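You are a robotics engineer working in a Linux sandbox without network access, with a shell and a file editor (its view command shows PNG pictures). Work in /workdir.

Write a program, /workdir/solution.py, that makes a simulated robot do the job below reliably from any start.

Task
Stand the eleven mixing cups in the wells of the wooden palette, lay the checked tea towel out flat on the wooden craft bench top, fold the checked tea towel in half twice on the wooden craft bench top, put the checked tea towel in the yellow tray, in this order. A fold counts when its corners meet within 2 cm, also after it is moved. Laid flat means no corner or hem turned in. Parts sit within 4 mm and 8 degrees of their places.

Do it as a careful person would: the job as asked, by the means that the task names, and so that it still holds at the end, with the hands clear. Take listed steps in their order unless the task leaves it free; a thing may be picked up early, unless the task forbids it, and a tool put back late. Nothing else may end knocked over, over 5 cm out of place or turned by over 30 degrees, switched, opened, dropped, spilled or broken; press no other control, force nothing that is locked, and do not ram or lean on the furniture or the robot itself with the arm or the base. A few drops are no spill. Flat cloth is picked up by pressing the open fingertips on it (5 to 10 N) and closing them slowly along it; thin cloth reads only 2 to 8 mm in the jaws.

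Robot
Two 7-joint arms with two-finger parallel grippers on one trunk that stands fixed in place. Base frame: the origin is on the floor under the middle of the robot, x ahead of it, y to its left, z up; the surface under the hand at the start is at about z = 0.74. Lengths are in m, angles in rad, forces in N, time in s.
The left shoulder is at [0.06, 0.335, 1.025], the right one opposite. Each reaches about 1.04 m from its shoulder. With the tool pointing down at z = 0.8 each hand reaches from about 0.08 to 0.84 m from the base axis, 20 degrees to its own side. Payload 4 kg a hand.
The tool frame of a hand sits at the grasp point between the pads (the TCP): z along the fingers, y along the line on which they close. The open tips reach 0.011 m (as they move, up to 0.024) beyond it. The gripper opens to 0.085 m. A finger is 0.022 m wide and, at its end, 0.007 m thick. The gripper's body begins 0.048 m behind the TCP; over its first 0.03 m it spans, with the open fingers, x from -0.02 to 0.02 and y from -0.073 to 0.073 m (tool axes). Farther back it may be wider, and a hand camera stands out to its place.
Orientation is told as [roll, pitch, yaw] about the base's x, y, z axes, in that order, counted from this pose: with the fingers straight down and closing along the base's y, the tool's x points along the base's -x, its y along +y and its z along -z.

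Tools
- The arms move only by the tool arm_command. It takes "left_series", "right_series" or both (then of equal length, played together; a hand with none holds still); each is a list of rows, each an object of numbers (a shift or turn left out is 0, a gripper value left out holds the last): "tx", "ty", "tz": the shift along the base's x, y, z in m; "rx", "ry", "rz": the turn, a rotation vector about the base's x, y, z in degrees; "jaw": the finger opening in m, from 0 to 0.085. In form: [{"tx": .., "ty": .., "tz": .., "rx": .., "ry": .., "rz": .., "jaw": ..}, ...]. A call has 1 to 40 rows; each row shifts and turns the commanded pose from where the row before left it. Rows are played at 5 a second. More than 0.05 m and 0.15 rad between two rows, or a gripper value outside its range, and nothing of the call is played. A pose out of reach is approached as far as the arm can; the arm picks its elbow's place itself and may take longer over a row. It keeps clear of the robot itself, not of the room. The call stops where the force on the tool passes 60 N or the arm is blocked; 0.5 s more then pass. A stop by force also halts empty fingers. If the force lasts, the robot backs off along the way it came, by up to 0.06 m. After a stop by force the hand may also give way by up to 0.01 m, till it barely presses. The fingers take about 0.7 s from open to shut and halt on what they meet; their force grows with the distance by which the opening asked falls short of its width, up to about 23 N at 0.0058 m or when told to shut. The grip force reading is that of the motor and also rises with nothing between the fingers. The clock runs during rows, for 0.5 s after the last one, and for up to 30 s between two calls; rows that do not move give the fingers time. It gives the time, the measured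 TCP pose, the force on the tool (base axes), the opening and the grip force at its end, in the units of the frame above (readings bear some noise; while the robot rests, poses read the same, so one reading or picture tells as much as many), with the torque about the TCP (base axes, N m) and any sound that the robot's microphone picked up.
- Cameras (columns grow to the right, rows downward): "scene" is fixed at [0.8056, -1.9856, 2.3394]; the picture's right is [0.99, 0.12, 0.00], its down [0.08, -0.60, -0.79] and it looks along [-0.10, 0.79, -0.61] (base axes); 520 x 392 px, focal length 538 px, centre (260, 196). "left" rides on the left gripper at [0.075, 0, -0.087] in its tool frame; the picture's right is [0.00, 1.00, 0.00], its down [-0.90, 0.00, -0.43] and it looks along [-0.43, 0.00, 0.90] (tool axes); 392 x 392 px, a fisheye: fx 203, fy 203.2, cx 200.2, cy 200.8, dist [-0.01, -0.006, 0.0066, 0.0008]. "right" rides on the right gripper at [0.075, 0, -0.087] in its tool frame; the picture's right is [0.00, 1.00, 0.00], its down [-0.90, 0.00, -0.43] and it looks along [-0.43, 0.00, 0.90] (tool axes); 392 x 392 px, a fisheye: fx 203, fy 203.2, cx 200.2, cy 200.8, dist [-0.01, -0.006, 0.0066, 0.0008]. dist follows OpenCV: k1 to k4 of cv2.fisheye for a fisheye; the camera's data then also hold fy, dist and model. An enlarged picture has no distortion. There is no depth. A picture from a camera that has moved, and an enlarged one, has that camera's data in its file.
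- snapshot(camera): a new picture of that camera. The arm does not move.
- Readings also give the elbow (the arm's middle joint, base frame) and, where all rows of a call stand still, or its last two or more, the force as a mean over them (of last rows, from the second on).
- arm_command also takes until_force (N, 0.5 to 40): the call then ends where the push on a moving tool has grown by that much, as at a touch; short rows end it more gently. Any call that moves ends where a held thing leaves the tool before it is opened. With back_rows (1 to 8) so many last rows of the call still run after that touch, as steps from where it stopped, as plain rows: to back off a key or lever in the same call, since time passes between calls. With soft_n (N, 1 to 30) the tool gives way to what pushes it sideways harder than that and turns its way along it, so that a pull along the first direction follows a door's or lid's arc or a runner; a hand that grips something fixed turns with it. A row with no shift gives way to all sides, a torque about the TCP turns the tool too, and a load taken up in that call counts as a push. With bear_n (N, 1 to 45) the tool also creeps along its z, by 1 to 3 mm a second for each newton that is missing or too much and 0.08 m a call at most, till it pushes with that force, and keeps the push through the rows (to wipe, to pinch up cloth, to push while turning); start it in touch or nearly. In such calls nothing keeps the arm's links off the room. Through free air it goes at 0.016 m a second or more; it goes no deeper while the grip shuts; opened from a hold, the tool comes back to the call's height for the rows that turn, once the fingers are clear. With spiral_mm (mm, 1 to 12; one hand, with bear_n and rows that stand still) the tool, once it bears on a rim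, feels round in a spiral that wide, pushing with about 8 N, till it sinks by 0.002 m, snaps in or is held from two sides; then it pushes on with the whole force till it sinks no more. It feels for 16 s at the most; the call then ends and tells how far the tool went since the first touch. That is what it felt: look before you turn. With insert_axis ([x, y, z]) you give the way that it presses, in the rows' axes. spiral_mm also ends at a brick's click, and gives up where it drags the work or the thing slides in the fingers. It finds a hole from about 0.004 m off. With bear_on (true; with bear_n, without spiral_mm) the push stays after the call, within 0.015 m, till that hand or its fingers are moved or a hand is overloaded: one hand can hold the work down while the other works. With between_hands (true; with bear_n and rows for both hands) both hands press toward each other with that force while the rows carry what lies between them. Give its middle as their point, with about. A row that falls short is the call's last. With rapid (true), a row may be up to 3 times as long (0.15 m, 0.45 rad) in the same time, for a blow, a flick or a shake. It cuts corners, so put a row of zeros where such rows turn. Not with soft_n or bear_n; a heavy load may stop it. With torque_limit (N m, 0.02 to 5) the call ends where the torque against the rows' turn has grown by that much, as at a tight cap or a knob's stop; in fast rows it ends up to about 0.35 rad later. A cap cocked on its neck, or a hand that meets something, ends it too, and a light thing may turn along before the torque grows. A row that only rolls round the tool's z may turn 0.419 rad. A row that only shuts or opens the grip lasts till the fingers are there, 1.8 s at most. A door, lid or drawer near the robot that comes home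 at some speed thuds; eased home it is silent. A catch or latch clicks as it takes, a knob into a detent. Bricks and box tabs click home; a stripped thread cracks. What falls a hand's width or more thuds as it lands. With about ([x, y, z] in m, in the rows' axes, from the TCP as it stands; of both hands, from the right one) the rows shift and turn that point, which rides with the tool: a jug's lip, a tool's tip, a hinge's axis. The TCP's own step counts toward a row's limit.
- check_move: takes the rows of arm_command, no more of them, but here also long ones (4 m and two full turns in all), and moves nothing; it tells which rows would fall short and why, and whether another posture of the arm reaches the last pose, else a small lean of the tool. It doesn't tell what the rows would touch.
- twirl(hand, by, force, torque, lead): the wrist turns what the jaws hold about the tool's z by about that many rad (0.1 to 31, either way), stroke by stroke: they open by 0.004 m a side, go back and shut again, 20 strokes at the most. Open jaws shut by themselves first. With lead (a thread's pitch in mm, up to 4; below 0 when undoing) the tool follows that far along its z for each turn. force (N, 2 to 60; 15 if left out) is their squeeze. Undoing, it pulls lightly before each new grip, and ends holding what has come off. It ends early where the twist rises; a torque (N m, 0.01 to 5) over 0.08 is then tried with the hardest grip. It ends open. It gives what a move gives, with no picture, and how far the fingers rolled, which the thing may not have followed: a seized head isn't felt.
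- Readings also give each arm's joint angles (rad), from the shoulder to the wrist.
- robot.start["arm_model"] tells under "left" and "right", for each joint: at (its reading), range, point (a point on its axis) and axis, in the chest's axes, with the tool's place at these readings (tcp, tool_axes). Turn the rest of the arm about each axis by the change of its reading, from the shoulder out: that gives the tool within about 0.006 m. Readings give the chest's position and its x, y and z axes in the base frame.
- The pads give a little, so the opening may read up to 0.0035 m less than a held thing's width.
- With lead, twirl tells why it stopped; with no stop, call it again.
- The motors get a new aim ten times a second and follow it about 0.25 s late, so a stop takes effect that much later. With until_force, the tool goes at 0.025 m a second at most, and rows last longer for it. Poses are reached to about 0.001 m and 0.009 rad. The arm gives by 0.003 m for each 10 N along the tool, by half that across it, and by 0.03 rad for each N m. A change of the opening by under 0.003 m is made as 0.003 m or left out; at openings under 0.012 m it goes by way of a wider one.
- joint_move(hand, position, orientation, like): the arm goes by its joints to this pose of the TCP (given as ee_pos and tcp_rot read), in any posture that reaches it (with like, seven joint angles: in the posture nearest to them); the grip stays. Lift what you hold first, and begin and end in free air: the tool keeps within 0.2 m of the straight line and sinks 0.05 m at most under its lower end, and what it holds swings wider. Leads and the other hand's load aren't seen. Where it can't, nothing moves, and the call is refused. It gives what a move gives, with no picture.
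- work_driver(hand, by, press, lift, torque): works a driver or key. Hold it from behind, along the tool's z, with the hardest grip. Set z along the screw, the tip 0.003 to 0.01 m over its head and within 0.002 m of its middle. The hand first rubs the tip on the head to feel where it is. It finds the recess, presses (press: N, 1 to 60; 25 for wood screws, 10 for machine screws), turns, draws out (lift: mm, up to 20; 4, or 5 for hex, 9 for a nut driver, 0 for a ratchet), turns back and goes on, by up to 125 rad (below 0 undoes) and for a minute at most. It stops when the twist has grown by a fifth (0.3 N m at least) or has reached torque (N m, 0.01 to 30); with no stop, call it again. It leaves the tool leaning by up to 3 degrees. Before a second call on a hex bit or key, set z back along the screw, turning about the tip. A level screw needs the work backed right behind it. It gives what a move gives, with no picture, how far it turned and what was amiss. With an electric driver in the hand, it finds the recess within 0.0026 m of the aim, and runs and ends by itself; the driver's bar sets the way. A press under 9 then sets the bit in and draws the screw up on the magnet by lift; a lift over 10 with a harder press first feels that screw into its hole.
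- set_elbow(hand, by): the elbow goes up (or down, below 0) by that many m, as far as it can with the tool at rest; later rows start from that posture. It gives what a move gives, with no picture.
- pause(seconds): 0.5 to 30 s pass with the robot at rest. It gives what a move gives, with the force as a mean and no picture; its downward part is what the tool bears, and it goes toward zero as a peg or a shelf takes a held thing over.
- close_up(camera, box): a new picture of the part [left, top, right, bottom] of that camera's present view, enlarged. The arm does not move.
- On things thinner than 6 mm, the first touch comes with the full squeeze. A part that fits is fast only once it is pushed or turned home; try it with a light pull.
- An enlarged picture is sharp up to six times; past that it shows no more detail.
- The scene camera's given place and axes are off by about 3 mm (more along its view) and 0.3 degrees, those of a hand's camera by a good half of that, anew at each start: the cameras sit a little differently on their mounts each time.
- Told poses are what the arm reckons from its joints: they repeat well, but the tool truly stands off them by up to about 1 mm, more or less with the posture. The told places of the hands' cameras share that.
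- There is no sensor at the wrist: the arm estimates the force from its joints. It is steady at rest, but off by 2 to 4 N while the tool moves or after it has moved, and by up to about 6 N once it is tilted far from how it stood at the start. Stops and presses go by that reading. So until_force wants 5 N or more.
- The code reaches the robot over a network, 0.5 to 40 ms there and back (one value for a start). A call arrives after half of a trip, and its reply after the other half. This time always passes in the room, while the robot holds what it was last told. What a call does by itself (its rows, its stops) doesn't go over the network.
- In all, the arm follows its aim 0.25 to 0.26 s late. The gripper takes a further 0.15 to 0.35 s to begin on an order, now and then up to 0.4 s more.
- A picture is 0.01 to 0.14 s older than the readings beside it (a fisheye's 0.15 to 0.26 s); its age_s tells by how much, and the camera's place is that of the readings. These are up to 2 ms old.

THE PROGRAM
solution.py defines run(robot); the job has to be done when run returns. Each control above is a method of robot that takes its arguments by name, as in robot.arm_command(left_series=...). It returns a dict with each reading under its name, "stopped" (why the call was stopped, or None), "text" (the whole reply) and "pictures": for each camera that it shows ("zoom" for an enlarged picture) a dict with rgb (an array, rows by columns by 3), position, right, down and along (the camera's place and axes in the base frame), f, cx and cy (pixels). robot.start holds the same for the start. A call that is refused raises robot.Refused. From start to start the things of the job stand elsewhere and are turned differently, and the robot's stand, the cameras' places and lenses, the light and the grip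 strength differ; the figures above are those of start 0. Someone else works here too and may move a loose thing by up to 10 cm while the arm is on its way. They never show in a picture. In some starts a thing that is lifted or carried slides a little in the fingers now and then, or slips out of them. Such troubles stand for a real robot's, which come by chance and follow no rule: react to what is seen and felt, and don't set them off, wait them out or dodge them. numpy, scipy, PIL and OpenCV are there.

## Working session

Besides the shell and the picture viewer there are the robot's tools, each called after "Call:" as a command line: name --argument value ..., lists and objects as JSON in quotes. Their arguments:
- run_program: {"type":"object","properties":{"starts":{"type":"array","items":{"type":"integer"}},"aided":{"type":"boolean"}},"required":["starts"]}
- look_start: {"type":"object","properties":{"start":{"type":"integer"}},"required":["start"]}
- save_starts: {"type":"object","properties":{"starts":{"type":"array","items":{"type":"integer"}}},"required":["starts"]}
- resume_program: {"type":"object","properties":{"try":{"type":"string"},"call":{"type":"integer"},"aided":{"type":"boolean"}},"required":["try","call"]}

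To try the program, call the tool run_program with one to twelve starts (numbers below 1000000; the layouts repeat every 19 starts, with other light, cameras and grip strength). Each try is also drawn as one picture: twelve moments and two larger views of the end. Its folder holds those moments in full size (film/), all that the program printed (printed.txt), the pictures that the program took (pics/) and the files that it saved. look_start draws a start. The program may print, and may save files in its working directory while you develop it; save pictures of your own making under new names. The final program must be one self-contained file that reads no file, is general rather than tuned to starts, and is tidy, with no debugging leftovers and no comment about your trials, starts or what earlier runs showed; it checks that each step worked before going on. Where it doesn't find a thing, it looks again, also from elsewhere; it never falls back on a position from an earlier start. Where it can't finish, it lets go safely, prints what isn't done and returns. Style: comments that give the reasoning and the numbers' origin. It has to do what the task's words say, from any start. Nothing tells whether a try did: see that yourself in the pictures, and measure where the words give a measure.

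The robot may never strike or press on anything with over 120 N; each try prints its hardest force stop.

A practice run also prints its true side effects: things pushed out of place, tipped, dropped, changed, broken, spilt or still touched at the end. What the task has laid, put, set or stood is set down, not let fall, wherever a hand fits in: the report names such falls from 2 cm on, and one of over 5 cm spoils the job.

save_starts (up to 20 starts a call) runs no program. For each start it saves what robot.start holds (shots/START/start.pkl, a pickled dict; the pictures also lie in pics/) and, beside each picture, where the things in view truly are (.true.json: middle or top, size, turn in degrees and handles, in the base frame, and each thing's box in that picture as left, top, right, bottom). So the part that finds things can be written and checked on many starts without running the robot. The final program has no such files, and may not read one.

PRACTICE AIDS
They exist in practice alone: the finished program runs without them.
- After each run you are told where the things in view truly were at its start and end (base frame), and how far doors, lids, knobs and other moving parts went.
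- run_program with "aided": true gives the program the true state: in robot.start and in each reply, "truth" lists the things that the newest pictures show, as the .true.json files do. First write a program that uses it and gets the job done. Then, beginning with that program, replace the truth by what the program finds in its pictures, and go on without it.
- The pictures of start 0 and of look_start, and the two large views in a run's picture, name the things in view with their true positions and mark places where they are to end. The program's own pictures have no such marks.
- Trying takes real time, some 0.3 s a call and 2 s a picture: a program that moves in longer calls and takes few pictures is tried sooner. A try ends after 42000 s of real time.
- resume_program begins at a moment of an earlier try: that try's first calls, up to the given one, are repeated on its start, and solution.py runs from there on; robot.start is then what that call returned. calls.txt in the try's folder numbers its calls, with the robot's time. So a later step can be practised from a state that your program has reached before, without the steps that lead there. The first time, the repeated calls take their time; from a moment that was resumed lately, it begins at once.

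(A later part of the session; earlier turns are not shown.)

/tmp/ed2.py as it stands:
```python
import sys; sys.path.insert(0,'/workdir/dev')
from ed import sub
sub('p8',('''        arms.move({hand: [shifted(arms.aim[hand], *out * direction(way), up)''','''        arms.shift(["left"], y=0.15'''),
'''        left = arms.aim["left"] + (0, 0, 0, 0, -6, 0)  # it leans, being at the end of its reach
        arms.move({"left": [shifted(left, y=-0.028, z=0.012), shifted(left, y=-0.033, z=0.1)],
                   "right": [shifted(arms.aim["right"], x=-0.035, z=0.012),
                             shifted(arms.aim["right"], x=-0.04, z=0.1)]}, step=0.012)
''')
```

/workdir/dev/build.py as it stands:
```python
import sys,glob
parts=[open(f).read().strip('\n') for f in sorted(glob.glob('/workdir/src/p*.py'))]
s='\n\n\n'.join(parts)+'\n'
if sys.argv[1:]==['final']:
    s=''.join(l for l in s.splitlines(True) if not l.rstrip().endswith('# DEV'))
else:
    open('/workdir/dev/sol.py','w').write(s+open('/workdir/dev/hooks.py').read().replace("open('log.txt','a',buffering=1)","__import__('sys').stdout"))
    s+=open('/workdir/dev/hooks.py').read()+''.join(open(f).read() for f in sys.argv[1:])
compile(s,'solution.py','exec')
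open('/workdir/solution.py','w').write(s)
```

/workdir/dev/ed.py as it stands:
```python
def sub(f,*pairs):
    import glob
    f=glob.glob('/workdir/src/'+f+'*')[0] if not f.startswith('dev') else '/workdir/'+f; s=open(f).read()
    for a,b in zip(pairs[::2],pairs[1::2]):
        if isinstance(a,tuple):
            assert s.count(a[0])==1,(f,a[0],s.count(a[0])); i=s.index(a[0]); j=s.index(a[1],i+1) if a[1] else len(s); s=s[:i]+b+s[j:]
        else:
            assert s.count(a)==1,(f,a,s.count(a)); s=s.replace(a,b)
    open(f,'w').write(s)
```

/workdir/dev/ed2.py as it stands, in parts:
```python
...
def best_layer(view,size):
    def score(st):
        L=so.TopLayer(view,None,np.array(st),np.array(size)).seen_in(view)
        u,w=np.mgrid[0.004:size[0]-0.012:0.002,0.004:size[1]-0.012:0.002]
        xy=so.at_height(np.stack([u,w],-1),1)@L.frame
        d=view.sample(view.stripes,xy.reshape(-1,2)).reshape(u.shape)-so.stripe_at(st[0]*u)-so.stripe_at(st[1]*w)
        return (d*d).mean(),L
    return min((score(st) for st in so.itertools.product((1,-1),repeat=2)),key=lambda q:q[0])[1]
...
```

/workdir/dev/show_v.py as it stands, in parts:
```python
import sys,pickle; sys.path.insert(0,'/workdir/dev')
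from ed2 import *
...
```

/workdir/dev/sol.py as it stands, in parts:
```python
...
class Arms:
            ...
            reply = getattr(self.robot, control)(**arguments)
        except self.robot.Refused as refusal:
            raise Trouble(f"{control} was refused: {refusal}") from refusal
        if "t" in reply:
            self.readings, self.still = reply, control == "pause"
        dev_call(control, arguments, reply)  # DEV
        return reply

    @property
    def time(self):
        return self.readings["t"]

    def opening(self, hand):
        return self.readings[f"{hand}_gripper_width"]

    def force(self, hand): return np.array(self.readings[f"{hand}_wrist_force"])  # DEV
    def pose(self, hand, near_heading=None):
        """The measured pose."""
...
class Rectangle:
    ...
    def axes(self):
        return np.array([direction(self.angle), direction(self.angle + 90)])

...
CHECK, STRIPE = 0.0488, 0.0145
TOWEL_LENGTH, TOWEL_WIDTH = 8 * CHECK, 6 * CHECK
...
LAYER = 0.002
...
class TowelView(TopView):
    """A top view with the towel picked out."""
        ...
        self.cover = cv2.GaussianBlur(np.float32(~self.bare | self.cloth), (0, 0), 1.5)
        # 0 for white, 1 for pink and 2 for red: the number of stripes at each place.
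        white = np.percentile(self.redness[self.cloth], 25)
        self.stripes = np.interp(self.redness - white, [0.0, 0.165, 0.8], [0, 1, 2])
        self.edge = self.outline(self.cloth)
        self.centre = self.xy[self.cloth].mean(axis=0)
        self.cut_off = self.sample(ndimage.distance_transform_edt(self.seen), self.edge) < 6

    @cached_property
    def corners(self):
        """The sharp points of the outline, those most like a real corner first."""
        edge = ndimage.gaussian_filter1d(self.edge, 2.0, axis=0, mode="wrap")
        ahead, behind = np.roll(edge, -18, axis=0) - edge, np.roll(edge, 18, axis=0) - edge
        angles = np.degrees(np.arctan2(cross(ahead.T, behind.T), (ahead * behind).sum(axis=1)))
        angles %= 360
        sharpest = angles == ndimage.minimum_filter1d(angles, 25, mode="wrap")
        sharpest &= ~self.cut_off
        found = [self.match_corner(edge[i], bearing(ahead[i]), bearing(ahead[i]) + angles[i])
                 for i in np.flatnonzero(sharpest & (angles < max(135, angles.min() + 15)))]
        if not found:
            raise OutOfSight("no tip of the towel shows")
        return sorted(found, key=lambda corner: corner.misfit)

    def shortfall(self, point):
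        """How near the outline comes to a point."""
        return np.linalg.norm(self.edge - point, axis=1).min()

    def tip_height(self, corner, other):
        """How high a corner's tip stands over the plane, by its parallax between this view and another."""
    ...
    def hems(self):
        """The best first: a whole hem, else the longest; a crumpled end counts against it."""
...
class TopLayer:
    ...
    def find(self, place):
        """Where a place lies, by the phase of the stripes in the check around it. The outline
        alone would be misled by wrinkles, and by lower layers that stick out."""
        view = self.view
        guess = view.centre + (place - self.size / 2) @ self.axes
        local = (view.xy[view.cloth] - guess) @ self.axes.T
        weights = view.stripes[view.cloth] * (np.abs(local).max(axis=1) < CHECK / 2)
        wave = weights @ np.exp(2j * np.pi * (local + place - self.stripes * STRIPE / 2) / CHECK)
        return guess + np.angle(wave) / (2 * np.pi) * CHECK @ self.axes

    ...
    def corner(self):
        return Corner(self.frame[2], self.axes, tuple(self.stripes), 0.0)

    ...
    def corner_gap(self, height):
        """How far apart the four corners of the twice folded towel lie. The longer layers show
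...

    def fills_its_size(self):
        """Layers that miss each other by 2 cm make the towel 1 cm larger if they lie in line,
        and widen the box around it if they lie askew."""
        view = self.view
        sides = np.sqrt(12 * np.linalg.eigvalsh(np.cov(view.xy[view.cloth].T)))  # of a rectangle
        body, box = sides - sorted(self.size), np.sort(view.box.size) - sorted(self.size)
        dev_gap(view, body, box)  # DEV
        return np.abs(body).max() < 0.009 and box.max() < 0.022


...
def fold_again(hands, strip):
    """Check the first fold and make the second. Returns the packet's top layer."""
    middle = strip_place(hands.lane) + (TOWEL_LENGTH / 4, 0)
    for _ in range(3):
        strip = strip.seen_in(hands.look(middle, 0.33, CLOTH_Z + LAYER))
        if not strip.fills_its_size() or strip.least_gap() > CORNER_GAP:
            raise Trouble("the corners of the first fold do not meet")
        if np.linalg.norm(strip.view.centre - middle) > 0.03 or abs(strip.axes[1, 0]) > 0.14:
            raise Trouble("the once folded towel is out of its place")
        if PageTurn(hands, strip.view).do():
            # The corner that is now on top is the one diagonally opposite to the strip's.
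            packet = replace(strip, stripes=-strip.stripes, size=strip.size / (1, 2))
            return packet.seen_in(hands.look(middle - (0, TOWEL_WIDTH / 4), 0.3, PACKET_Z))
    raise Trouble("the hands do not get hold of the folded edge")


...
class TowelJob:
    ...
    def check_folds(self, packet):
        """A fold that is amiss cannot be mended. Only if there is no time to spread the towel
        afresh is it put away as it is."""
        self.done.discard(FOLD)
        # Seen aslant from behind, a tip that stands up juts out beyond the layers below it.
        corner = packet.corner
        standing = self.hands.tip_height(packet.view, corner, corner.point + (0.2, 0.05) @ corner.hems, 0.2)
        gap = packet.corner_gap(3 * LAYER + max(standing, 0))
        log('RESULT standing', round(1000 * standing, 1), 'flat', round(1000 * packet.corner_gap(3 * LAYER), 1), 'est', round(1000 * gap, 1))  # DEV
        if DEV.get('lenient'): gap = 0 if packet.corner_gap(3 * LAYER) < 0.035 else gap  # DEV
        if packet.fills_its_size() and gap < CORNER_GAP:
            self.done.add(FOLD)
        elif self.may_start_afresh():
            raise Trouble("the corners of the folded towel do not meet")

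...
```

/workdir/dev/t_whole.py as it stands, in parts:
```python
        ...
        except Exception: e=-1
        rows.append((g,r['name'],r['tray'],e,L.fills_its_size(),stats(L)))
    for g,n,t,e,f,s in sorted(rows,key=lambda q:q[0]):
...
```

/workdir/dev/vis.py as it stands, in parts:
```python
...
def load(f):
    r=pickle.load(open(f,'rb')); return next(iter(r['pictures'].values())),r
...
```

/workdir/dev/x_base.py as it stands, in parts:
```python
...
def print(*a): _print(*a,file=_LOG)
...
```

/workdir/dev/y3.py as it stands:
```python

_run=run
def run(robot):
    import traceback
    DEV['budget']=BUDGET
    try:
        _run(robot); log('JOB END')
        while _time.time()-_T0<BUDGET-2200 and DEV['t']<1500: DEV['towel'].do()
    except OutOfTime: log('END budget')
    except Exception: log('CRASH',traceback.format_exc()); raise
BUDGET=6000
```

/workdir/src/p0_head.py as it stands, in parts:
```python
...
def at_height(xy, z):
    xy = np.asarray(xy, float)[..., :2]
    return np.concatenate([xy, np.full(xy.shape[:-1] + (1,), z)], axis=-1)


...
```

View /workdir/view/m.jpg

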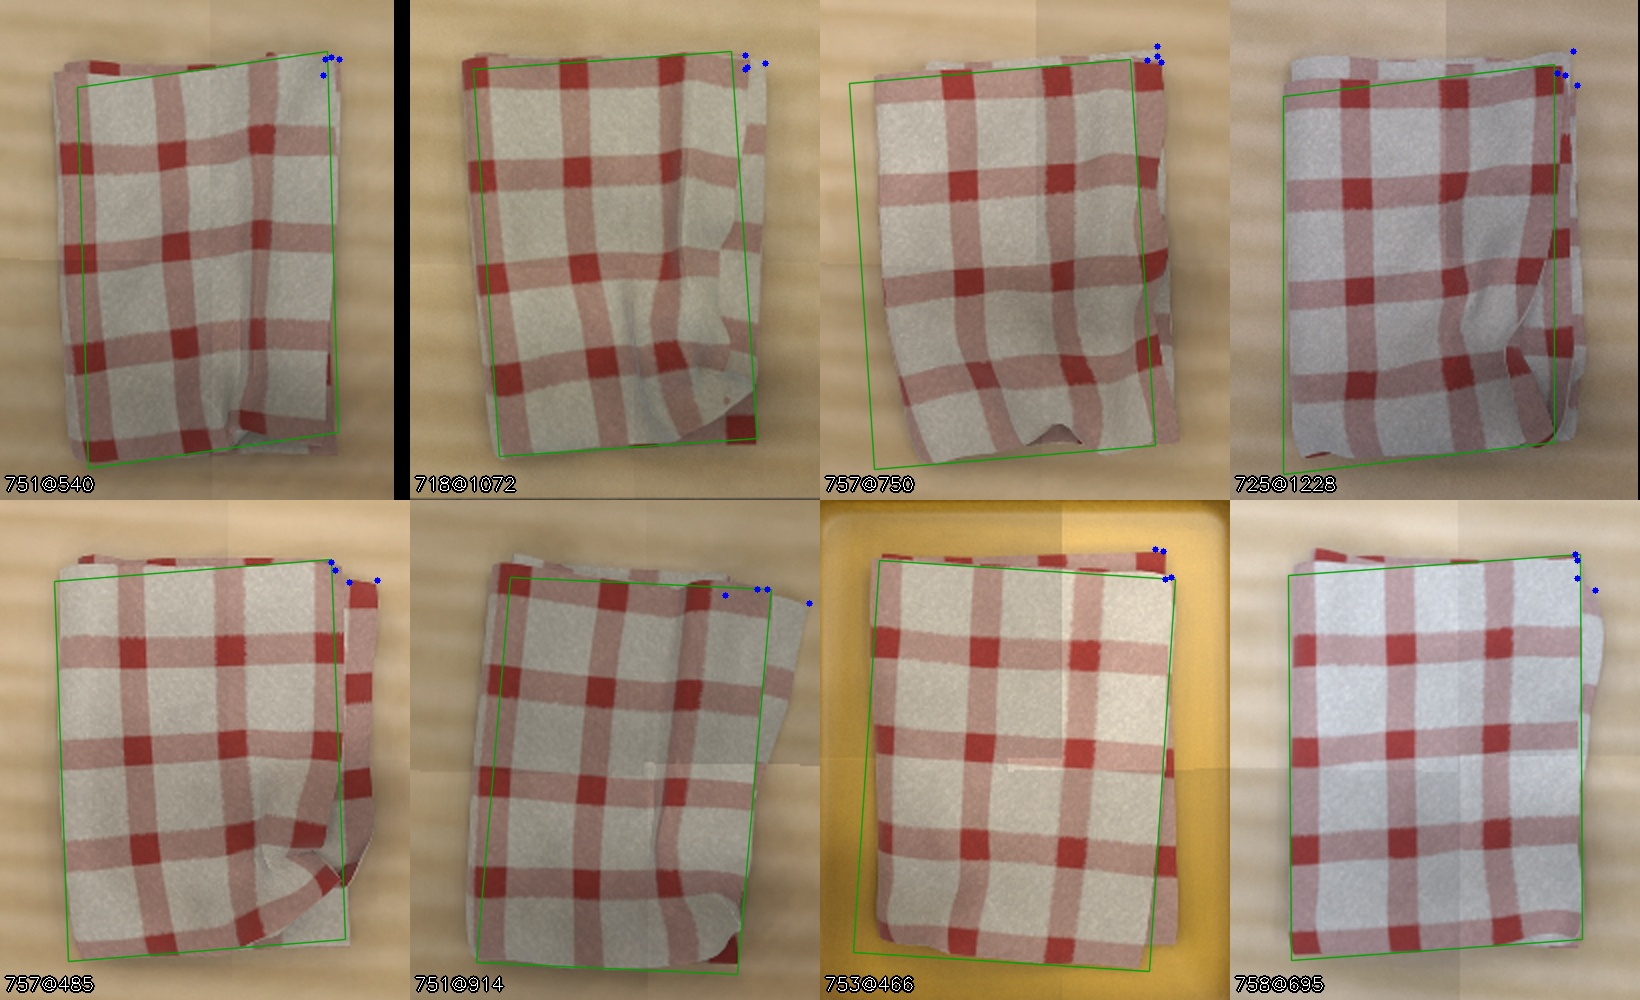

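```bash
cd /workdir; cat > /tmp/e3.py <<'EOF'
import sys; sys.path.insert(0,'/workdir/dev')
from ed import sub
sub('p6',('''    @cached_property
    def frame(self):''','''    @property
    def shear'''),'''    @cached_property
    def marks(self):
        """A place in each check, with a 1 added, and the points where these lie."""
        places = np.array(list(itertools.product(
            *(np.linspace(0.04, side - 0.04, round(side / CHECK)) for side in self.size))))
        return at_height(places, 1), np.array([self.find(place) for place in places])

    @cached_property
    def frame(self):
        """The affine map that best takes places to points: its two axes, and its origin."""
        return np.linalg.lstsq(*self.marks, rcond=None)[0]

''',
('    def fills_its_size(self):','        view = self.view\n        sides'),
'''    def is_neat(self):
        """Layers that miss each other by 2 cm make the towel 1 cm larger if they lie in line,
        and widen the box around it if they lie askew. A ruck in the top layer puts its pattern
        off by up to 5 mm, and an edge that has flopped back by over 1 cm."""
''',
'''        view = self.view
        sides = np.sqrt''','''        view, (places, points) = self.view, self.marks
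        off_pattern = np.linalg.norm(places @ self.frame - points, axis=1).max()
        sides = np.sqrt''',
'box.max() < 0.022','box.max() < 0.022 and off_pattern < 0.008')
sub('p8','strip.fills_its_size()','strip.is_neat()')
sub('p9','packet.fills_its_size()','packet.is_neat()')
sub('dev/t_whole.py','fills_its_size','is_neat')
EOF
python3 /tmp/e3.py; python3 dev/build.py dev/y3.py; python3 dev/t_whole.py | grep -E "758@351|752@871|752@930|751@540|756@539"; python3 dev/show_v.py 756@482 756@539 756@934 756@992 754@426 754@484 750@438 746@225; grep -h "RESULT standing\|TIPS\|below" runs/084_start756/log.txt runs/084_start754/log.txt | cut -c1-150
```

```text
758@351     true   90 est   24 REJ res 21.5 rms 0.38 max 0.83 cor 0.44 0.971 1.050
751@540     true   11 est   41 REJ res  5.1 rms 0.32 max 0.61 cor 0.28 0.977 0.862
756@539   T true   19 est    8 ok  res  1.1 rms 0.10 max 0.21 cor 0.15 0.994 1.002
752@871     true  102 est   13 REJ res 12.7 rms 0.65 max 0.90 cor 0.77 0.952 1.230
752@930   T true  103 est   24 REJ res 13.5 rms 0.61 max 0.84 cor 0.67 0.950 1.205
756@482 standing -3.7 [(12, 0, 0), (7, -12, 5), (6, 1, 6), (4, 3, 18)]
756@539 standing 0.6 [(4, 3, 0), (0, -7, 5), (0, 5, 6), (1, 5, 19)]
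756@934 standing 1.5 [(9, -3, 0), (2, 0, 7), (-2, -3, 10), (2, 2, 17)]
756@992 standing -11.6 [(0, 0, 0), (-3, 1, 8), (-7, -2, 11), (-1, 5, 17)]
754@426 standing -7.5 [(0, -6, 0), (16, -4, 0), (3, -6, 3), (0, 0, 7)]
754@484 standing 0.0 [(-2, 3, 0), (10, 5, 0), (0, 2, 3), (0, 6, 4)]
750@438 standing 3.6 [(14, -3, 0), (8, -3, 3), (6, -4, 4), (0, 1, 11)]
746@225 standing -1.1 [(9, -8, 0), (0, -11, 1), (-4, -3, 6), (2, -12, 8)]
[435 553s 1754r]   TIPS [9.5 1.6 4.9 4.3] [13, 2, 8, 7]
[435 553s 1754r]   below {1: 0.00327990040273323, -1: 0.007886911125962893}
[485 631s 2165r] RESULT standing -3.7 flat 16.4 est 16.4
[542 702s 2507r] RESULT standing 0.6 flat 7.5 est 7.7
[887 1170s 4302r]   TIPS [9.2 0.7 4.3 2.5] [12, 0, 7, 3]
[887 1170s 4302r]   below {1: 0.003527633095971436, -1: 0.008511844415220793}
[937 1254s 4762r] RESULT standing 1.5 flat 6.9 est 8.2
[995 1323s 5117r] RESULT standing -11.6 flat 9.3 est 9.3
[379 476s 1257r]   TIPS [0.3 0.2 0.  0. ] [1, 0, 2, 0]
[379 476s 1257r]   below {1: 0.00018938528123611703, -1: 0.00026748038822985555}
[429 557s 1702r] RESULT standing -7.5 flat 9.2 est 9.2
[487 632s 2047r] RESULT standing 0.0 flat 7.3 est 7.3
[628 815s 2832r]   TIPS [-0.9 -0.8 -1.1 -0.8] [0, 0, 0, 3]
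[628 815s 2832r]   below {1: 0.00027090357547740864, -1: 0.00023314022011255747}
[679 898s 3166r] RESULT standing -6.5 flat 9.5 est 9.5
[736 970s 3448r] RESULT standing 1.8 flat 10.3 est 11.5
[997 1342s 5090r]   TIPS [3.8 1.8 5.8 3.5] [4, 2, 10, 6]
[997 1342s 5090r]   below {1: 0.00396591576510541, -1: 0.001982755675789061}
[1049 1429s 5534r] RESULT standing 11.1 flat 20.8 est 25.6
```

View /workdir/view/m.jpg

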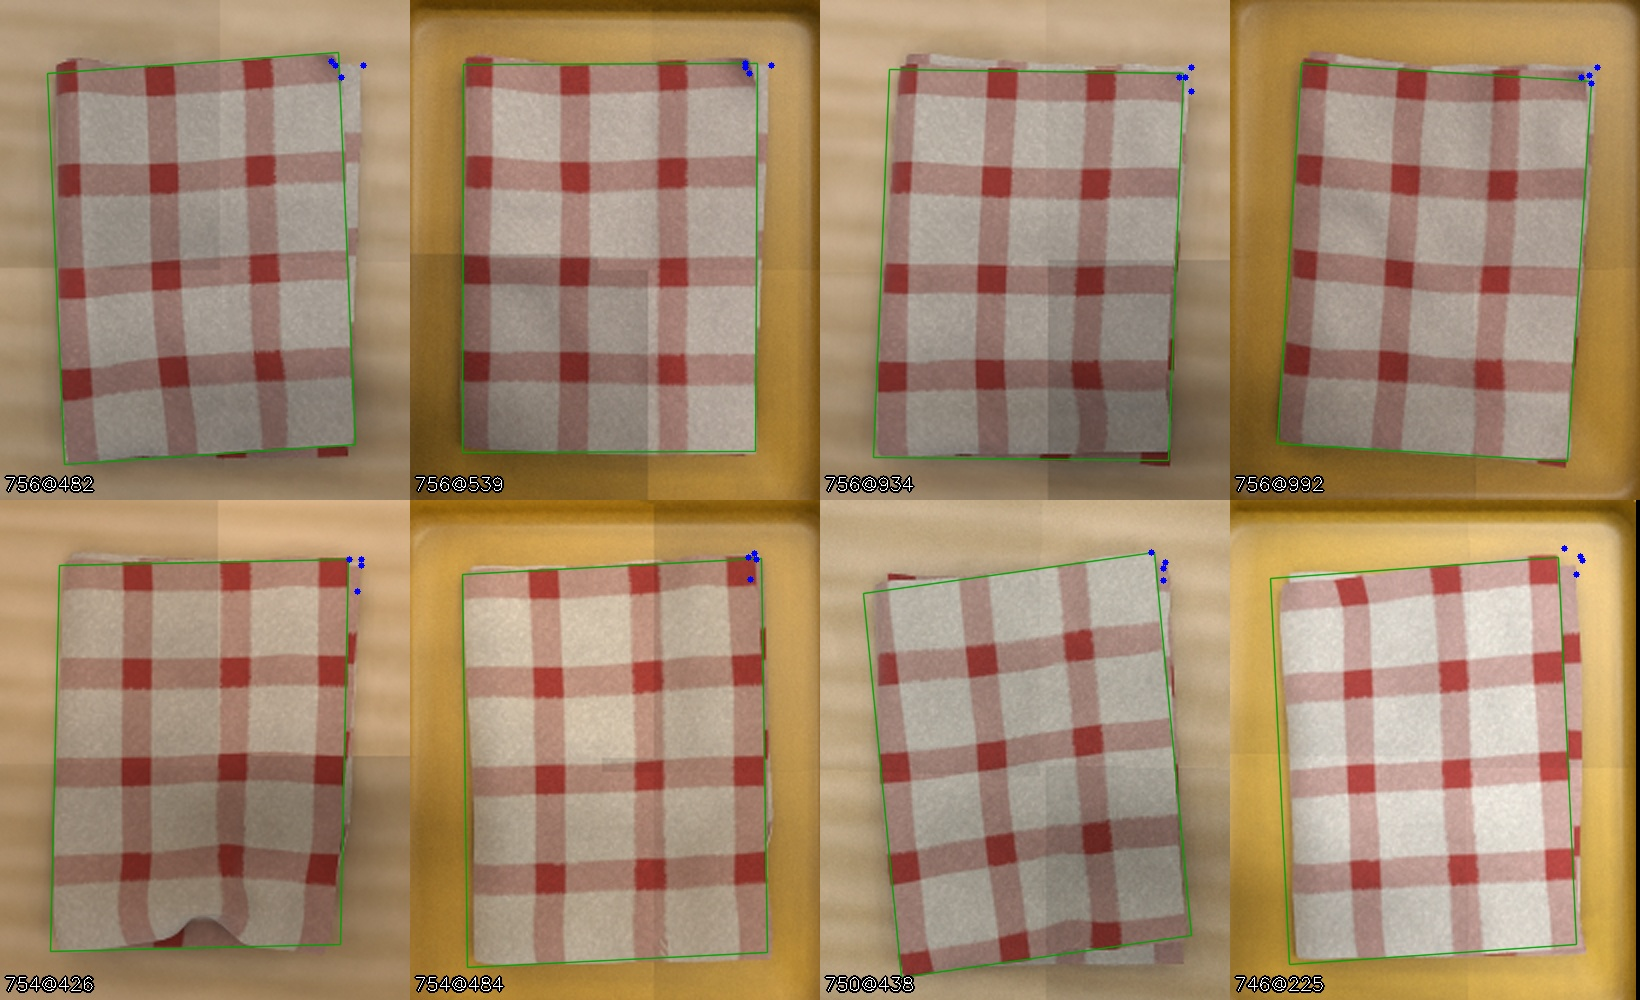

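```bash
cd /workdir; cat > dev/t_stand.py <<'EOF'
import sys,pickle; sys.path.insert(0,'/workdir/dev')
from ed2 import *
from sol import *
R={r['name']:r for f in ('083','084') for r in pickle.load(open(f'/tmp/v_{f}.pkl','rb')) if not r['strip']}
rows=[];T=[]
for n,r in R.items():
    st,c=n.split('@'); d=glob.glob(f'/workdir/runs/08[34]_start{st}')[0]
    f=glob.glob(f'{d}/v*_towel_{c}.jpg')[0]; k=int(os.path.basename(f)[1:4])
    g=[x for x in (f'{d}/d{k+j:03d}_tip.pkl' for j in (1,2)) if os.path.exists(x)]
    if not g: continue
    D=pickle.load(open(g[0],'rb')); v=r['view']; L=best_layer(v,(TOWEL_LENGTH/2,TOWEL_WIDTH/2)); corner=L.corner
    o=TowelView([D['picture']],D['low'],D['high'],0.2,D['z'])
    def find(view,place):
        guess=v.centre+(place-L.size/2)@L.axes
        local=(view.xy[view.cloth]-guess)@L.axes.T
        w=view.stripes[view.cloth]*(np.abs(local).max(axis=1)<CHECK/2)
        wave=w@np.exp(2j*np.pi*(local+place-L.stripes*STRIPE/2)/CHECK)
        return guess+np.angle(wave)/(2*np.pi)*CHECK@L.axes
    out=[]
    sl=[(w.eye[:2]-corner.point)@corner.inward/(w.eye[2]-w.z) for w in (v,o)]
    for p in (0.04,0.06):
        p=np.array([p,p]); re=[]
        for w in (v,o):
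            off=w.edge-(find(w,p)-p@L.axes); off=off[np.linalg.norm(off,axis=1)<0.04]
            re.append(np.sort(off@-corner.inward)[-3:].mean())
        out+=[1000*re[0],1000*re[1],1000*(re[1]-re[0])/(sl[1]-sl[0])]
    z=np.sort(r['C'][:,2]); C=r['C']
    rows.append((z[-1]-z[0],n,r['tray'],r['standing'],sl,out,np.linalg.norm(C[:,None]-C,axis=-1).max(),1000*L.corner_gap(3*LAYER),o))
rows.sort(key=lambda q:q[0])
for h,n,t,s,sl,out,g,e,o in rows:
    print(f"{n:9s}{'T' if t else ' '} h {h:3.0f} old {s:5.1f} slants {sl[0]:.2f} {sl[1]:.2f} | "+' '.join(f'{x:5.1f}' for x in out)+f' | true {g:.0f} flat {e:.0f}')
T=[cv2.putText(cv2.resize(q[-1].rgb[::-1,::-1,::-1],(330,330)),f'{q[1]} {q[0]:.0f}',(3,15),0,0.5,(0,0,0),1) for q in rows[-15:]]
cv2.imwrite('view/m.jpg',np.vstack([np.hstack(T[i:i+5]) for i in range(0,15,5)]))
EOF
python3 dev/t_stand.py; grep -n "def viewing_pose" -A14 src/p2*
```

```text
758@383    h   3 old  -2.9 slants 0.37 0.92 |  -2.0  -2.3  -0.6  -3.2  -5.4  -4.0 | true 86 flat 24
738@206    h   4 old  -6.3 slants 0.39 0.92 |   2.3   0.3  -3.9   3.2   1.4  -3.4 | true 12 flat 12
745@253  T h   4 old  -3.1 slants 0.48 0.93 |  -2.4  -2.7  -0.6  -1.4  -1.5  -0.1 | true 13 flat 11
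754@484  T h   4 old   0.0 slants 0.44 0.94 |   0.4  -1.8  -4.5   1.2  -0.1  -2.7 | true 13 flat 7
757@750    h   4 old  -5.7 slants 0.33 0.87 |   7.6   1.3 -11.8   8.6   4.3  -8.1 | true 9 flat 18
738@265  T h   5 old  -2.8 slants 0.44 0.93 |  -0.6  -1.1  -1.0   0.4   0.0  -0.7 | true 13 flat 12
740@250  T h   5 old  -3.6 slants 0.41 0.94 |   3.0  -0.3  -6.1   3.6   2.0  -3.0 | true 18 flat 25
751@540    h   5 old   0.8 slants 0.41 0.90 |  -4.6  -5.7  -2.4  -4.5  -4.8  -0.6 | true 11 flat 41
752@534  T h   5 old  -5.1 slants 0.43 0.94 |   0.9  -1.7  -5.0   1.4  -0.8  -4.2 | true 11 flat 8
754@733  T h   5 old   1.8 slants 0.43 0.94 |  -1.2  -2.4  -2.3  -0.4  -0.7  -0.7 | true 7 flat 10
757@808  T h   5 old   2.0 slants 0.41 0.89 |   4.1   1.6  -5.2   4.4   3.4  -2.1 | true 11 flat 11
745@194    h   6 old  -2.8 slants 0.37 0.92 |  -1.4  -1.5  -0.3  -0.6  -0.2   0.8 | true 9 flat 7
750@496  T h   6 old  -3.3 slants 0.45 0.94 |  -1.5  -2.7  -2.6  -0.8  -1.4  -1.3 | true 11 flat 9
752@477    h   6 old  -5.7 slants 0.37 0.92 |   6.8   4.6  -4.0   7.4   5.4  -3.7 | true 12 flat 13
753@409    h   6 old  -6.1 slants 0.36 0.92 |   0.8  -2.1  -5.2   1.4  -0.4  -3.2 | true 11 flat 9
753@466  T h   6 old  -4.0 slants 0.41 0.94 |   3.0  -0.6  -6.8   3.6   0.8  -5.4 | true 17 flat 20
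754@676    h   6 old  -6.5 slants 0.40 0.92 |   0.9  -2.0  -5.5   1.7  -0.3  -3.8 | true 10 flat 9
755@807    h   6 old  -4.2 slants 0.42 0.90 |  -2.0  -4.9  -5.9  -1.5  -3.9  -4.9 | true 15 flat 16
755@865  T h   6 old  -2.1 slants 0.42 0.94 |  -0.1  -3.3  -6.0  -0.1  -2.6  -4.8 | true 14 flat 12
758@1048 T h   6 old   2.1 slants 0.42 0.94 |  -2.3  -2.3   0.0  -1.4  -0.6   1.6 | true 10 flat 10
759@440    h   6 old  -4.5 slants 0.37 0.91 |   6.4   5.2  -2.2   7.2   6.5  -1.4 | true 12 flat 15
759@498  T h   6 old  -4.0 slants 0.42 0.94 |   1.9   0.4  -2.9   2.8   2.0  -1.4 | true 12 flat 10
728@193    h   7 old  -2.8 slants 0.39 0.91 |   1.9   1.6  -0.6   2.6   2.8   0.4 | true 8 flat 9
754@426    h   7 old  -7.5 slants 0.41 0.91 |   1.1  -2.5  -7.1   1.7  -1.2  -5.8 | true 18 flat 9
746@166    h   8 old  -3.3 slants 0.37 0.91 |   4.6   3.4  -2.3   5.3   4.1  -2.3 | true 15 flat 17
746@225  T h   8 old  -1.1 slants 0.43 0.95 |  -0.0  -0.2  -0.3   0.0  -0.1  -0.3 | true 16 flat 13
753@735    h   8 old  -5.5 slants 0.36 0.91 |   3.5   0.7  -5.0   4.5   2.3  -4.1 | true 13 flat 10
753@792  T h   8 old   5.3 slants 0.43 0.94 |  -0.6  -0.3   0.5   0.5   1.8   2.5 | true 9 flat 12
758@990    h   8 old   0.2 slants 0.37 0.92 |  -0.7  -0.1   1.0   0.1   0.7   1.3 | true 11 flat 10
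758@695    h   9 old   0.7 slants 0.41 0.93 |  -1.0  -0.7   0.5   0.2   1.0   1.5 | true 21 flat 24
731@263  T h  10 old  -0.1 slants 0.46 0.95 |   2.0   1.1  -1.8   3.0   2.6  -0.8 | true 14 flat 16
750@438    h  11 old   3.6 slants 0.38 0.91 |  -0.1   2.1   4.1   0.3   3.2   5.4 | true 19 flat 14
731@205    h  12 old   2.7 slants 0.35 0.92 |  -0.2   0.4   1.1   0.9   2.5   2.8 | true 25 flat 10
740@192    h  12 old  -9.5 slants 0.37 0.92 |   5.0  -0.3  -9.8   5.5   2.2  -6.1 | true 20 flat 19
751@914    h  12 old  -6.1 slants 0.40 0.91 |   5.0  -0.1 -10.1   4.0  -0.1  -8.1 | true 44 flat 52
752@871    h  13 old  -4.6 slants 0.44 0.96 |   8.1   5.7  -4.7  -8.3 -11.3  -5.9 | true 102 flat 13
748@778    h  15 old   6.0 slants 0.40 0.93 |  -1.1   1.6   5.1   0.1   3.1   5.8 | true 26 flat 20
752@930  T h  15 old  -2.1 slants 0.47 0.93 |  -0.4  -2.0  -3.4 -12.7 -13.6  -1.9 | true 103 flat 24
755@585    h  16 old  -4.9 slants 0.37 0.91 |   5.0  -0.9 -10.9   6.7   3.1  -6.6 | true 33 flat 24
757@485    h  16 old  -3.3 slants 0.37 0.92 |   3.7   2.5  -2.3   4.2   3.5  -1.2 | true 27 flat 29
756@934    h  17 old   1.5 slants 0.40 0.91 |   3.3   4.1   1.6   4.2   5.9   3.3 | true 19 flat 7
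756@992  T h  17 old -11.6 slants 0.40 0.94 |   3.7  -3.7 -13.7   3.9  -2.6 -12.2 | true 18 flat 9
756@482    h  18 old  -3.7 slants 0.40 0.91 |   2.6   2.4  -0.5   3.4   3.5   0.3 | true 21 flat 16
756@539  T h  19 old   0.6 slants 0.43 0.94 |   1.1   1.3   0.4   1.7   2.4   1.3 | true 19 flat 7
754@1046   h  33 old  11.1 slants 0.34 0.92 |  11.0  15.9   8.6  12.7  19.6  11.8 | true 48 flat 21
150:def viewing_pose(hand, xy, height, heading=0.0):
151-    """The pose with the camera this high above a point of the bench. With the fingers down
152-    it sees 31 degrees to either side along the heading, and far more across it."""
153-    return reaching_pose(hand, at_height(xy, BENCH_Z + height), heading, CAMERA_IN_TOOL)
154-
155-
156-def resting_pose(hand, heading=0.0):
157-    """Out of the other hand's way and sight."""
158-    return tool_pose([0.42, 0.34 if hand == "left" else -0.42, 1.03], heading)
```

View /workdir/view/m.jpg

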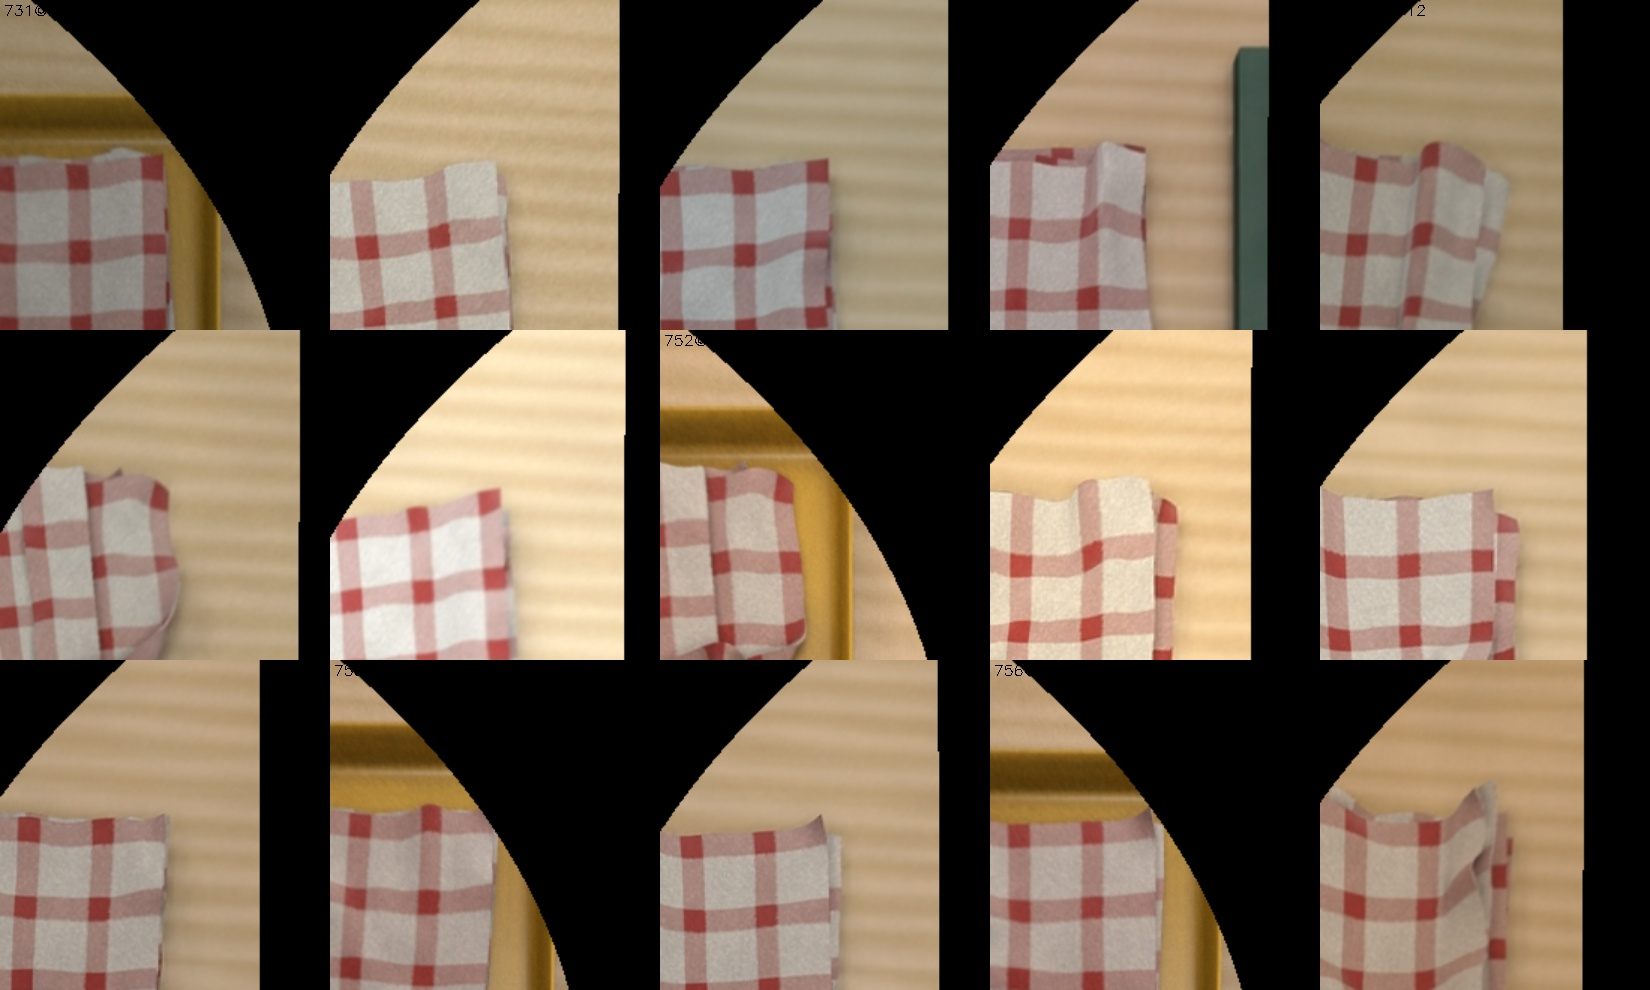

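```bash
cd /workdir; cat > /tmp/e4.py <<'EOF'
import sys; sys.path.insert(0,'/workdir/dev')
from ed import sub
sub('dev/t_stand.py',('    sl=[(w.eye','    z=np.sort'),'''    W=corner.hems[0]
    sl=[(w.eye[:2]-corner.point)@W/(w.eye[2]-w.z) for w in (v,o)]
    for p,rad in ((None,0.015),(0.06,0.015),(0.06,0.025)):
        re=[]
        for w in (v,o):
            q=np.array([p,p]); base=corner.point if p is None else corner.point+find(w,q)-find(v,q)
            off=(w.edge-base)@corner.hems.T; off=off[(off[:,1]<rad)&(off[:,0]<0.04)]
            re.append(np.sort(-off[:,0])[-2:].mean())
        out+=[1000*re[0],1000*re[1],1000*(re[1]-re[0])/(sl[1]-sl[0])]
''',"' '.join(f'{x:5.1f}' for x in out)","' '.join(f'{x:5.1f}'+'  |'*(i%3==2) for i,x in enumerate(out))")
EOF
python3 /tmp/e4.py; python3 dev/t_stand.py
```

```text
758@383    h   3 old  -2.9 slants 0.27 1.05 |  -2.5  -3.8  -1.6  |  -2.5  -5.5  -3.8  |   1.2  -4.3  -7.0  | | true 86 flat 24
738@206    h   4 old  -6.3 slants 0.33 1.03 |   1.2  -0.4  -2.3  |   1.2   1.6   0.5  |   1.7   3.0   1.9  | | true 12 flat 12
745@253  T h   4 old  -3.1 slants 0.39 1.05 |   3.6   2.6  -1.6  |   3.6   4.7   1.6  |   4.2   7.8   5.5  | | true 13 flat 11
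754@484  T h   4 old   0.0 slants 0.35 1.07 |   0.9   3.5   3.6  |   0.9   1.2   0.4  |   1.3   5.1   5.3  | | true 13 flat 7
757@750    h   4 old  -5.7 slants 0.29 1.04 |   3.9   6.0   2.8  |   3.9   3.8  -0.2  |   3.9   3.8  -0.2  | | true 9 flat 18
738@265  T h   5 old  -2.8 slants 0.34 1.06 |   4.0   1.8  -3.0  |   4.0   3.9  -0.1  |   5.3   4.9  -0.6  | | true 13 flat 12
740@250  T h   5 old  -3.6 slants 0.30 1.06 |  19.1  16.8  -3.1  |  19.1  17.2  -2.6  |  19.8  18.9  -1.2  | | true 18 flat 25
751@540    h   5 old   0.8 slants 0.32 1.02 |  -1.6   7.5  13.0  |  -1.6   5.5  10.2  |  -1.3   5.8  10.1  | | true 11 flat 41
752@534  T h   5 old  -5.1 slants 0.34 1.06 |   4.5   2.3  -3.0  |   4.5   3.4  -1.5  |   4.6   5.6   1.3  | | true 11 flat 8
754@733  T h   5 old   1.8 slants 0.34 1.06 |   1.8   4.1   3.3  |   1.8   2.0   0.3  |   2.4   6.6   5.8  | | true 7 flat 10
757@808  T h   5 old   2.0 slants 0.34 1.07 |   4.0  13.1  12.5  |   4.0  10.4   8.7  |   4.5  12.5  11.0  | | true 11 flat 11
745@194    h   6 old  -2.8 slants 0.31 1.03 |   0.6  -0.2  -1.1  |   0.6   2.9   3.2  |   0.6   4.5   5.4  | | true 9 flat 7
750@496  T h   6 old  -3.3 slants 0.38 1.06 |   2.4   2.5   0.0  |   2.4   3.9   2.2  |   3.4   5.9   3.8  | | true 11 flat 9
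752@477    h   6 old  -5.7 slants 0.29 1.03 |   7.4   4.2  -4.4  |   7.4   5.9  -2.1  |   7.5   6.0  -2.1  | | true 12 flat 13
753@409    h   6 old  -6.1 slants 0.28 1.03 |   4.0   0.7  -4.5  |   4.0   2.9  -1.5  |   4.5   3.1  -1.8  | | true 11 flat 9
753@466  T h   6 old  -4.0 slants 0.30 1.07 |  12.0  10.0  -2.6  |  12.0   8.7  -4.3  |  12.0   9.7  -3.0  | | true 17 flat 20
754@676    h   6 old  -6.5 slants 0.32 1.04 |  -2.0  -2.5  -0.7  |  -2.0  -0.7   1.8  |  -1.3   3.4   6.5  | | true 10 flat 9
755@807    h   6 old  -4.2 slants 0.32 1.03 |   1.6   6.3   6.6  |   1.6   5.8   5.9  |   1.6   6.2   6.5  | | true 15 flat 16
755@865  T h   6 old  -2.1 slants 0.34 1.07 |   4.1   7.9   5.2  |   4.1   5.9   2.5  |   4.1   7.9   5.2  | | true 14 flat 12
758@1048 T h   6 old   2.1 slants 0.34 1.05 |   3.2   5.4   3.1  |   3.2   4.5   1.9  |   4.0   4.7   1.0  | | true 10 flat 10
759@440    h   6 old  -4.5 slants 0.32 1.03 |  -1.0  -2.7  -2.5  |  -1.0  -1.4  -0.6  |  -1.0  -1.4  -0.6  | | true 12 flat 15
759@498  T h   6 old  -4.0 slants 0.35 1.06 |   1.5   1.0  -0.7  |   1.5   2.1   0.8  |   1.5   4.1   3.6  | | true 12 flat 10
728@193    h   7 old  -2.8 slants 0.31 1.03 |   1.7   1.1  -0.8  |   1.7   3.3   2.2  |   1.7   4.3   3.7  | | true 8 flat 9
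754@426    h   7 old  -7.5 slants 0.33 1.02 |  -0.2  -0.3  -0.2  |  -0.2   1.0   1.7  |   0.4   2.9   3.5  | | true 18 flat 9
746@166    h   8 old  -3.3 slants 0.32 1.03 |  -2.2  -4.5  -3.3  |  -2.2  -3.7  -2.1  |  -2.2  -3.1  -1.2  | | true 15 flat 17
746@225  T h   8 old  -1.1 slants 0.37 1.07 |   0.4  -1.7  -3.1  |   0.4  -0.6  -1.4  |   0.4  -0.5  -1.3  | | true 16 flat 13
753@735    h   8 old  -5.5 slants 0.28 1.03 |   7.2   7.6   0.5  |   7.2   8.4   1.6  |   7.2   8.6   1.8  | | true 13 flat 10
753@792  T h   8 old   5.3 slants 0.34 1.06 |   6.5  10.7   5.9  |   6.5   9.1   3.6  |   6.5   9.9   4.8  | | true 9 flat 12
758@990    h   8 old   0.2 slants 0.29 1.04 |   1.1   2.0   1.1  |   1.1   1.8   0.8  |   1.9   1.8  -0.2  | | true 11 flat 10
758@695    h   9 old   0.7 slants 0.34 1.04 |  -1.6  -1.1   0.8  |  -1.6  -1.1   0.8  |  -1.6  -1.1   0.8  | | true 21 flat 24
731@263  T h  10 old  -0.1 slants 0.34 1.07 |   7.9   6.9  -1.4  |   7.9   6.9  -1.5  |   9.5  10.5   1.4  | | true 14 flat 16
750@438    h  11 old   3.6 slants 0.32 1.02 |  -0.2   3.1   4.7  |  -0.2   4.5   6.7  |  -0.2   4.5   6.7  | | true 19 flat 14
731@205    h  12 old   2.7 slants 0.27 1.04 |   0.5   2.2   2.1  |   0.5   2.1   2.0  |   2.0   3.1   1.4  | | true 25 flat 10
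740@192    h  12 old  -9.5 slants 0.27 1.04 |  15.6  10.6  -6.5  |  15.6  12.7  -3.8  |  16.8  15.3  -1.9  | | true 20 flat 19
751@914    h  12 old  -6.1 slants 0.30 1.02 |   0.8   7.7   9.4  |   0.8   6.2   7.4  |   5.6   9.0   4.7  | | true 44 flat 52
752@871    h  13 old  -4.6 slants 0.24 1.04 |   7.7   5.8  -2.3  |   7.7   4.1  -4.4  |   9.5  12.5   3.7  | | true 102 flat 13
748@778    h  15 old   6.0 slants 0.35 1.05 |  -1.9   2.1   5.8  |  -1.9   2.4   6.3  |  -1.9   2.4   6.2  | | true 26 flat 20
752@930  T h  15 old  -2.1 slants 0.31 1.06 |   nan   nan   nan  |   nan   nan   nan  |  10.5   9.5  -1.4  | | true 103 flat 24
755@585    h  16 old  -4.9 slants 0.32 1.03 |   1.2  11.5  14.5  |   1.2   9.0  11.0  |   1.2   9.0  11.0  | | true 33 flat 24
757@485    h  16 old  -3.3 slants 0.31 1.05 |  -0.1   2.0   2.9  |  -0.1   3.6   5.1  |  -0.1   3.6   5.1  | | true 27 flat 29
756@934    h  17 old   1.5 slants 0.33 1.04 |   2.9   5.4   3.5  |   2.9   6.5   5.0  |   3.3   6.5   4.4  | | true 19 flat 7
756@992  T h  17 old -11.6 slants 0.32 1.06 |   7.0   7.4   0.4  |   7.0   7.3   0.4  |   7.0   7.3   0.4  | | true 18 flat 9
756@482    h  18 old  -3.7 slants 0.33 1.04 |  -1.1   4.1   7.3  |  -1.1   6.3  10.5  |  -1.0   6.3  10.4  | | true 21 flat 16
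756@539  T h  19 old   0.6 slants 0.37 1.06 |   2.2   6.4   6.1  |   2.2   8.0   8.4  |   2.2   8.0   8.4  | | true 19 flat 7
754@1046   h  33 old  11.1 slants 0.28 1.04 |   9.9  28.1  24.1  |   9.9  28.6  24.7  |   9.9  28.6  24.7  | | true 48 flat 21/workdir/dev/t_stand.py:27: RuntimeWarning: Mean of empty slice.
  re.append(np.sort(-off[:,0])[-2:].mean())
numpy/_core/_methods.py:144: RuntimeWarning: invalid value encountered in scalar divide
  ret = ret.dtype.type(ret / rcount)
```

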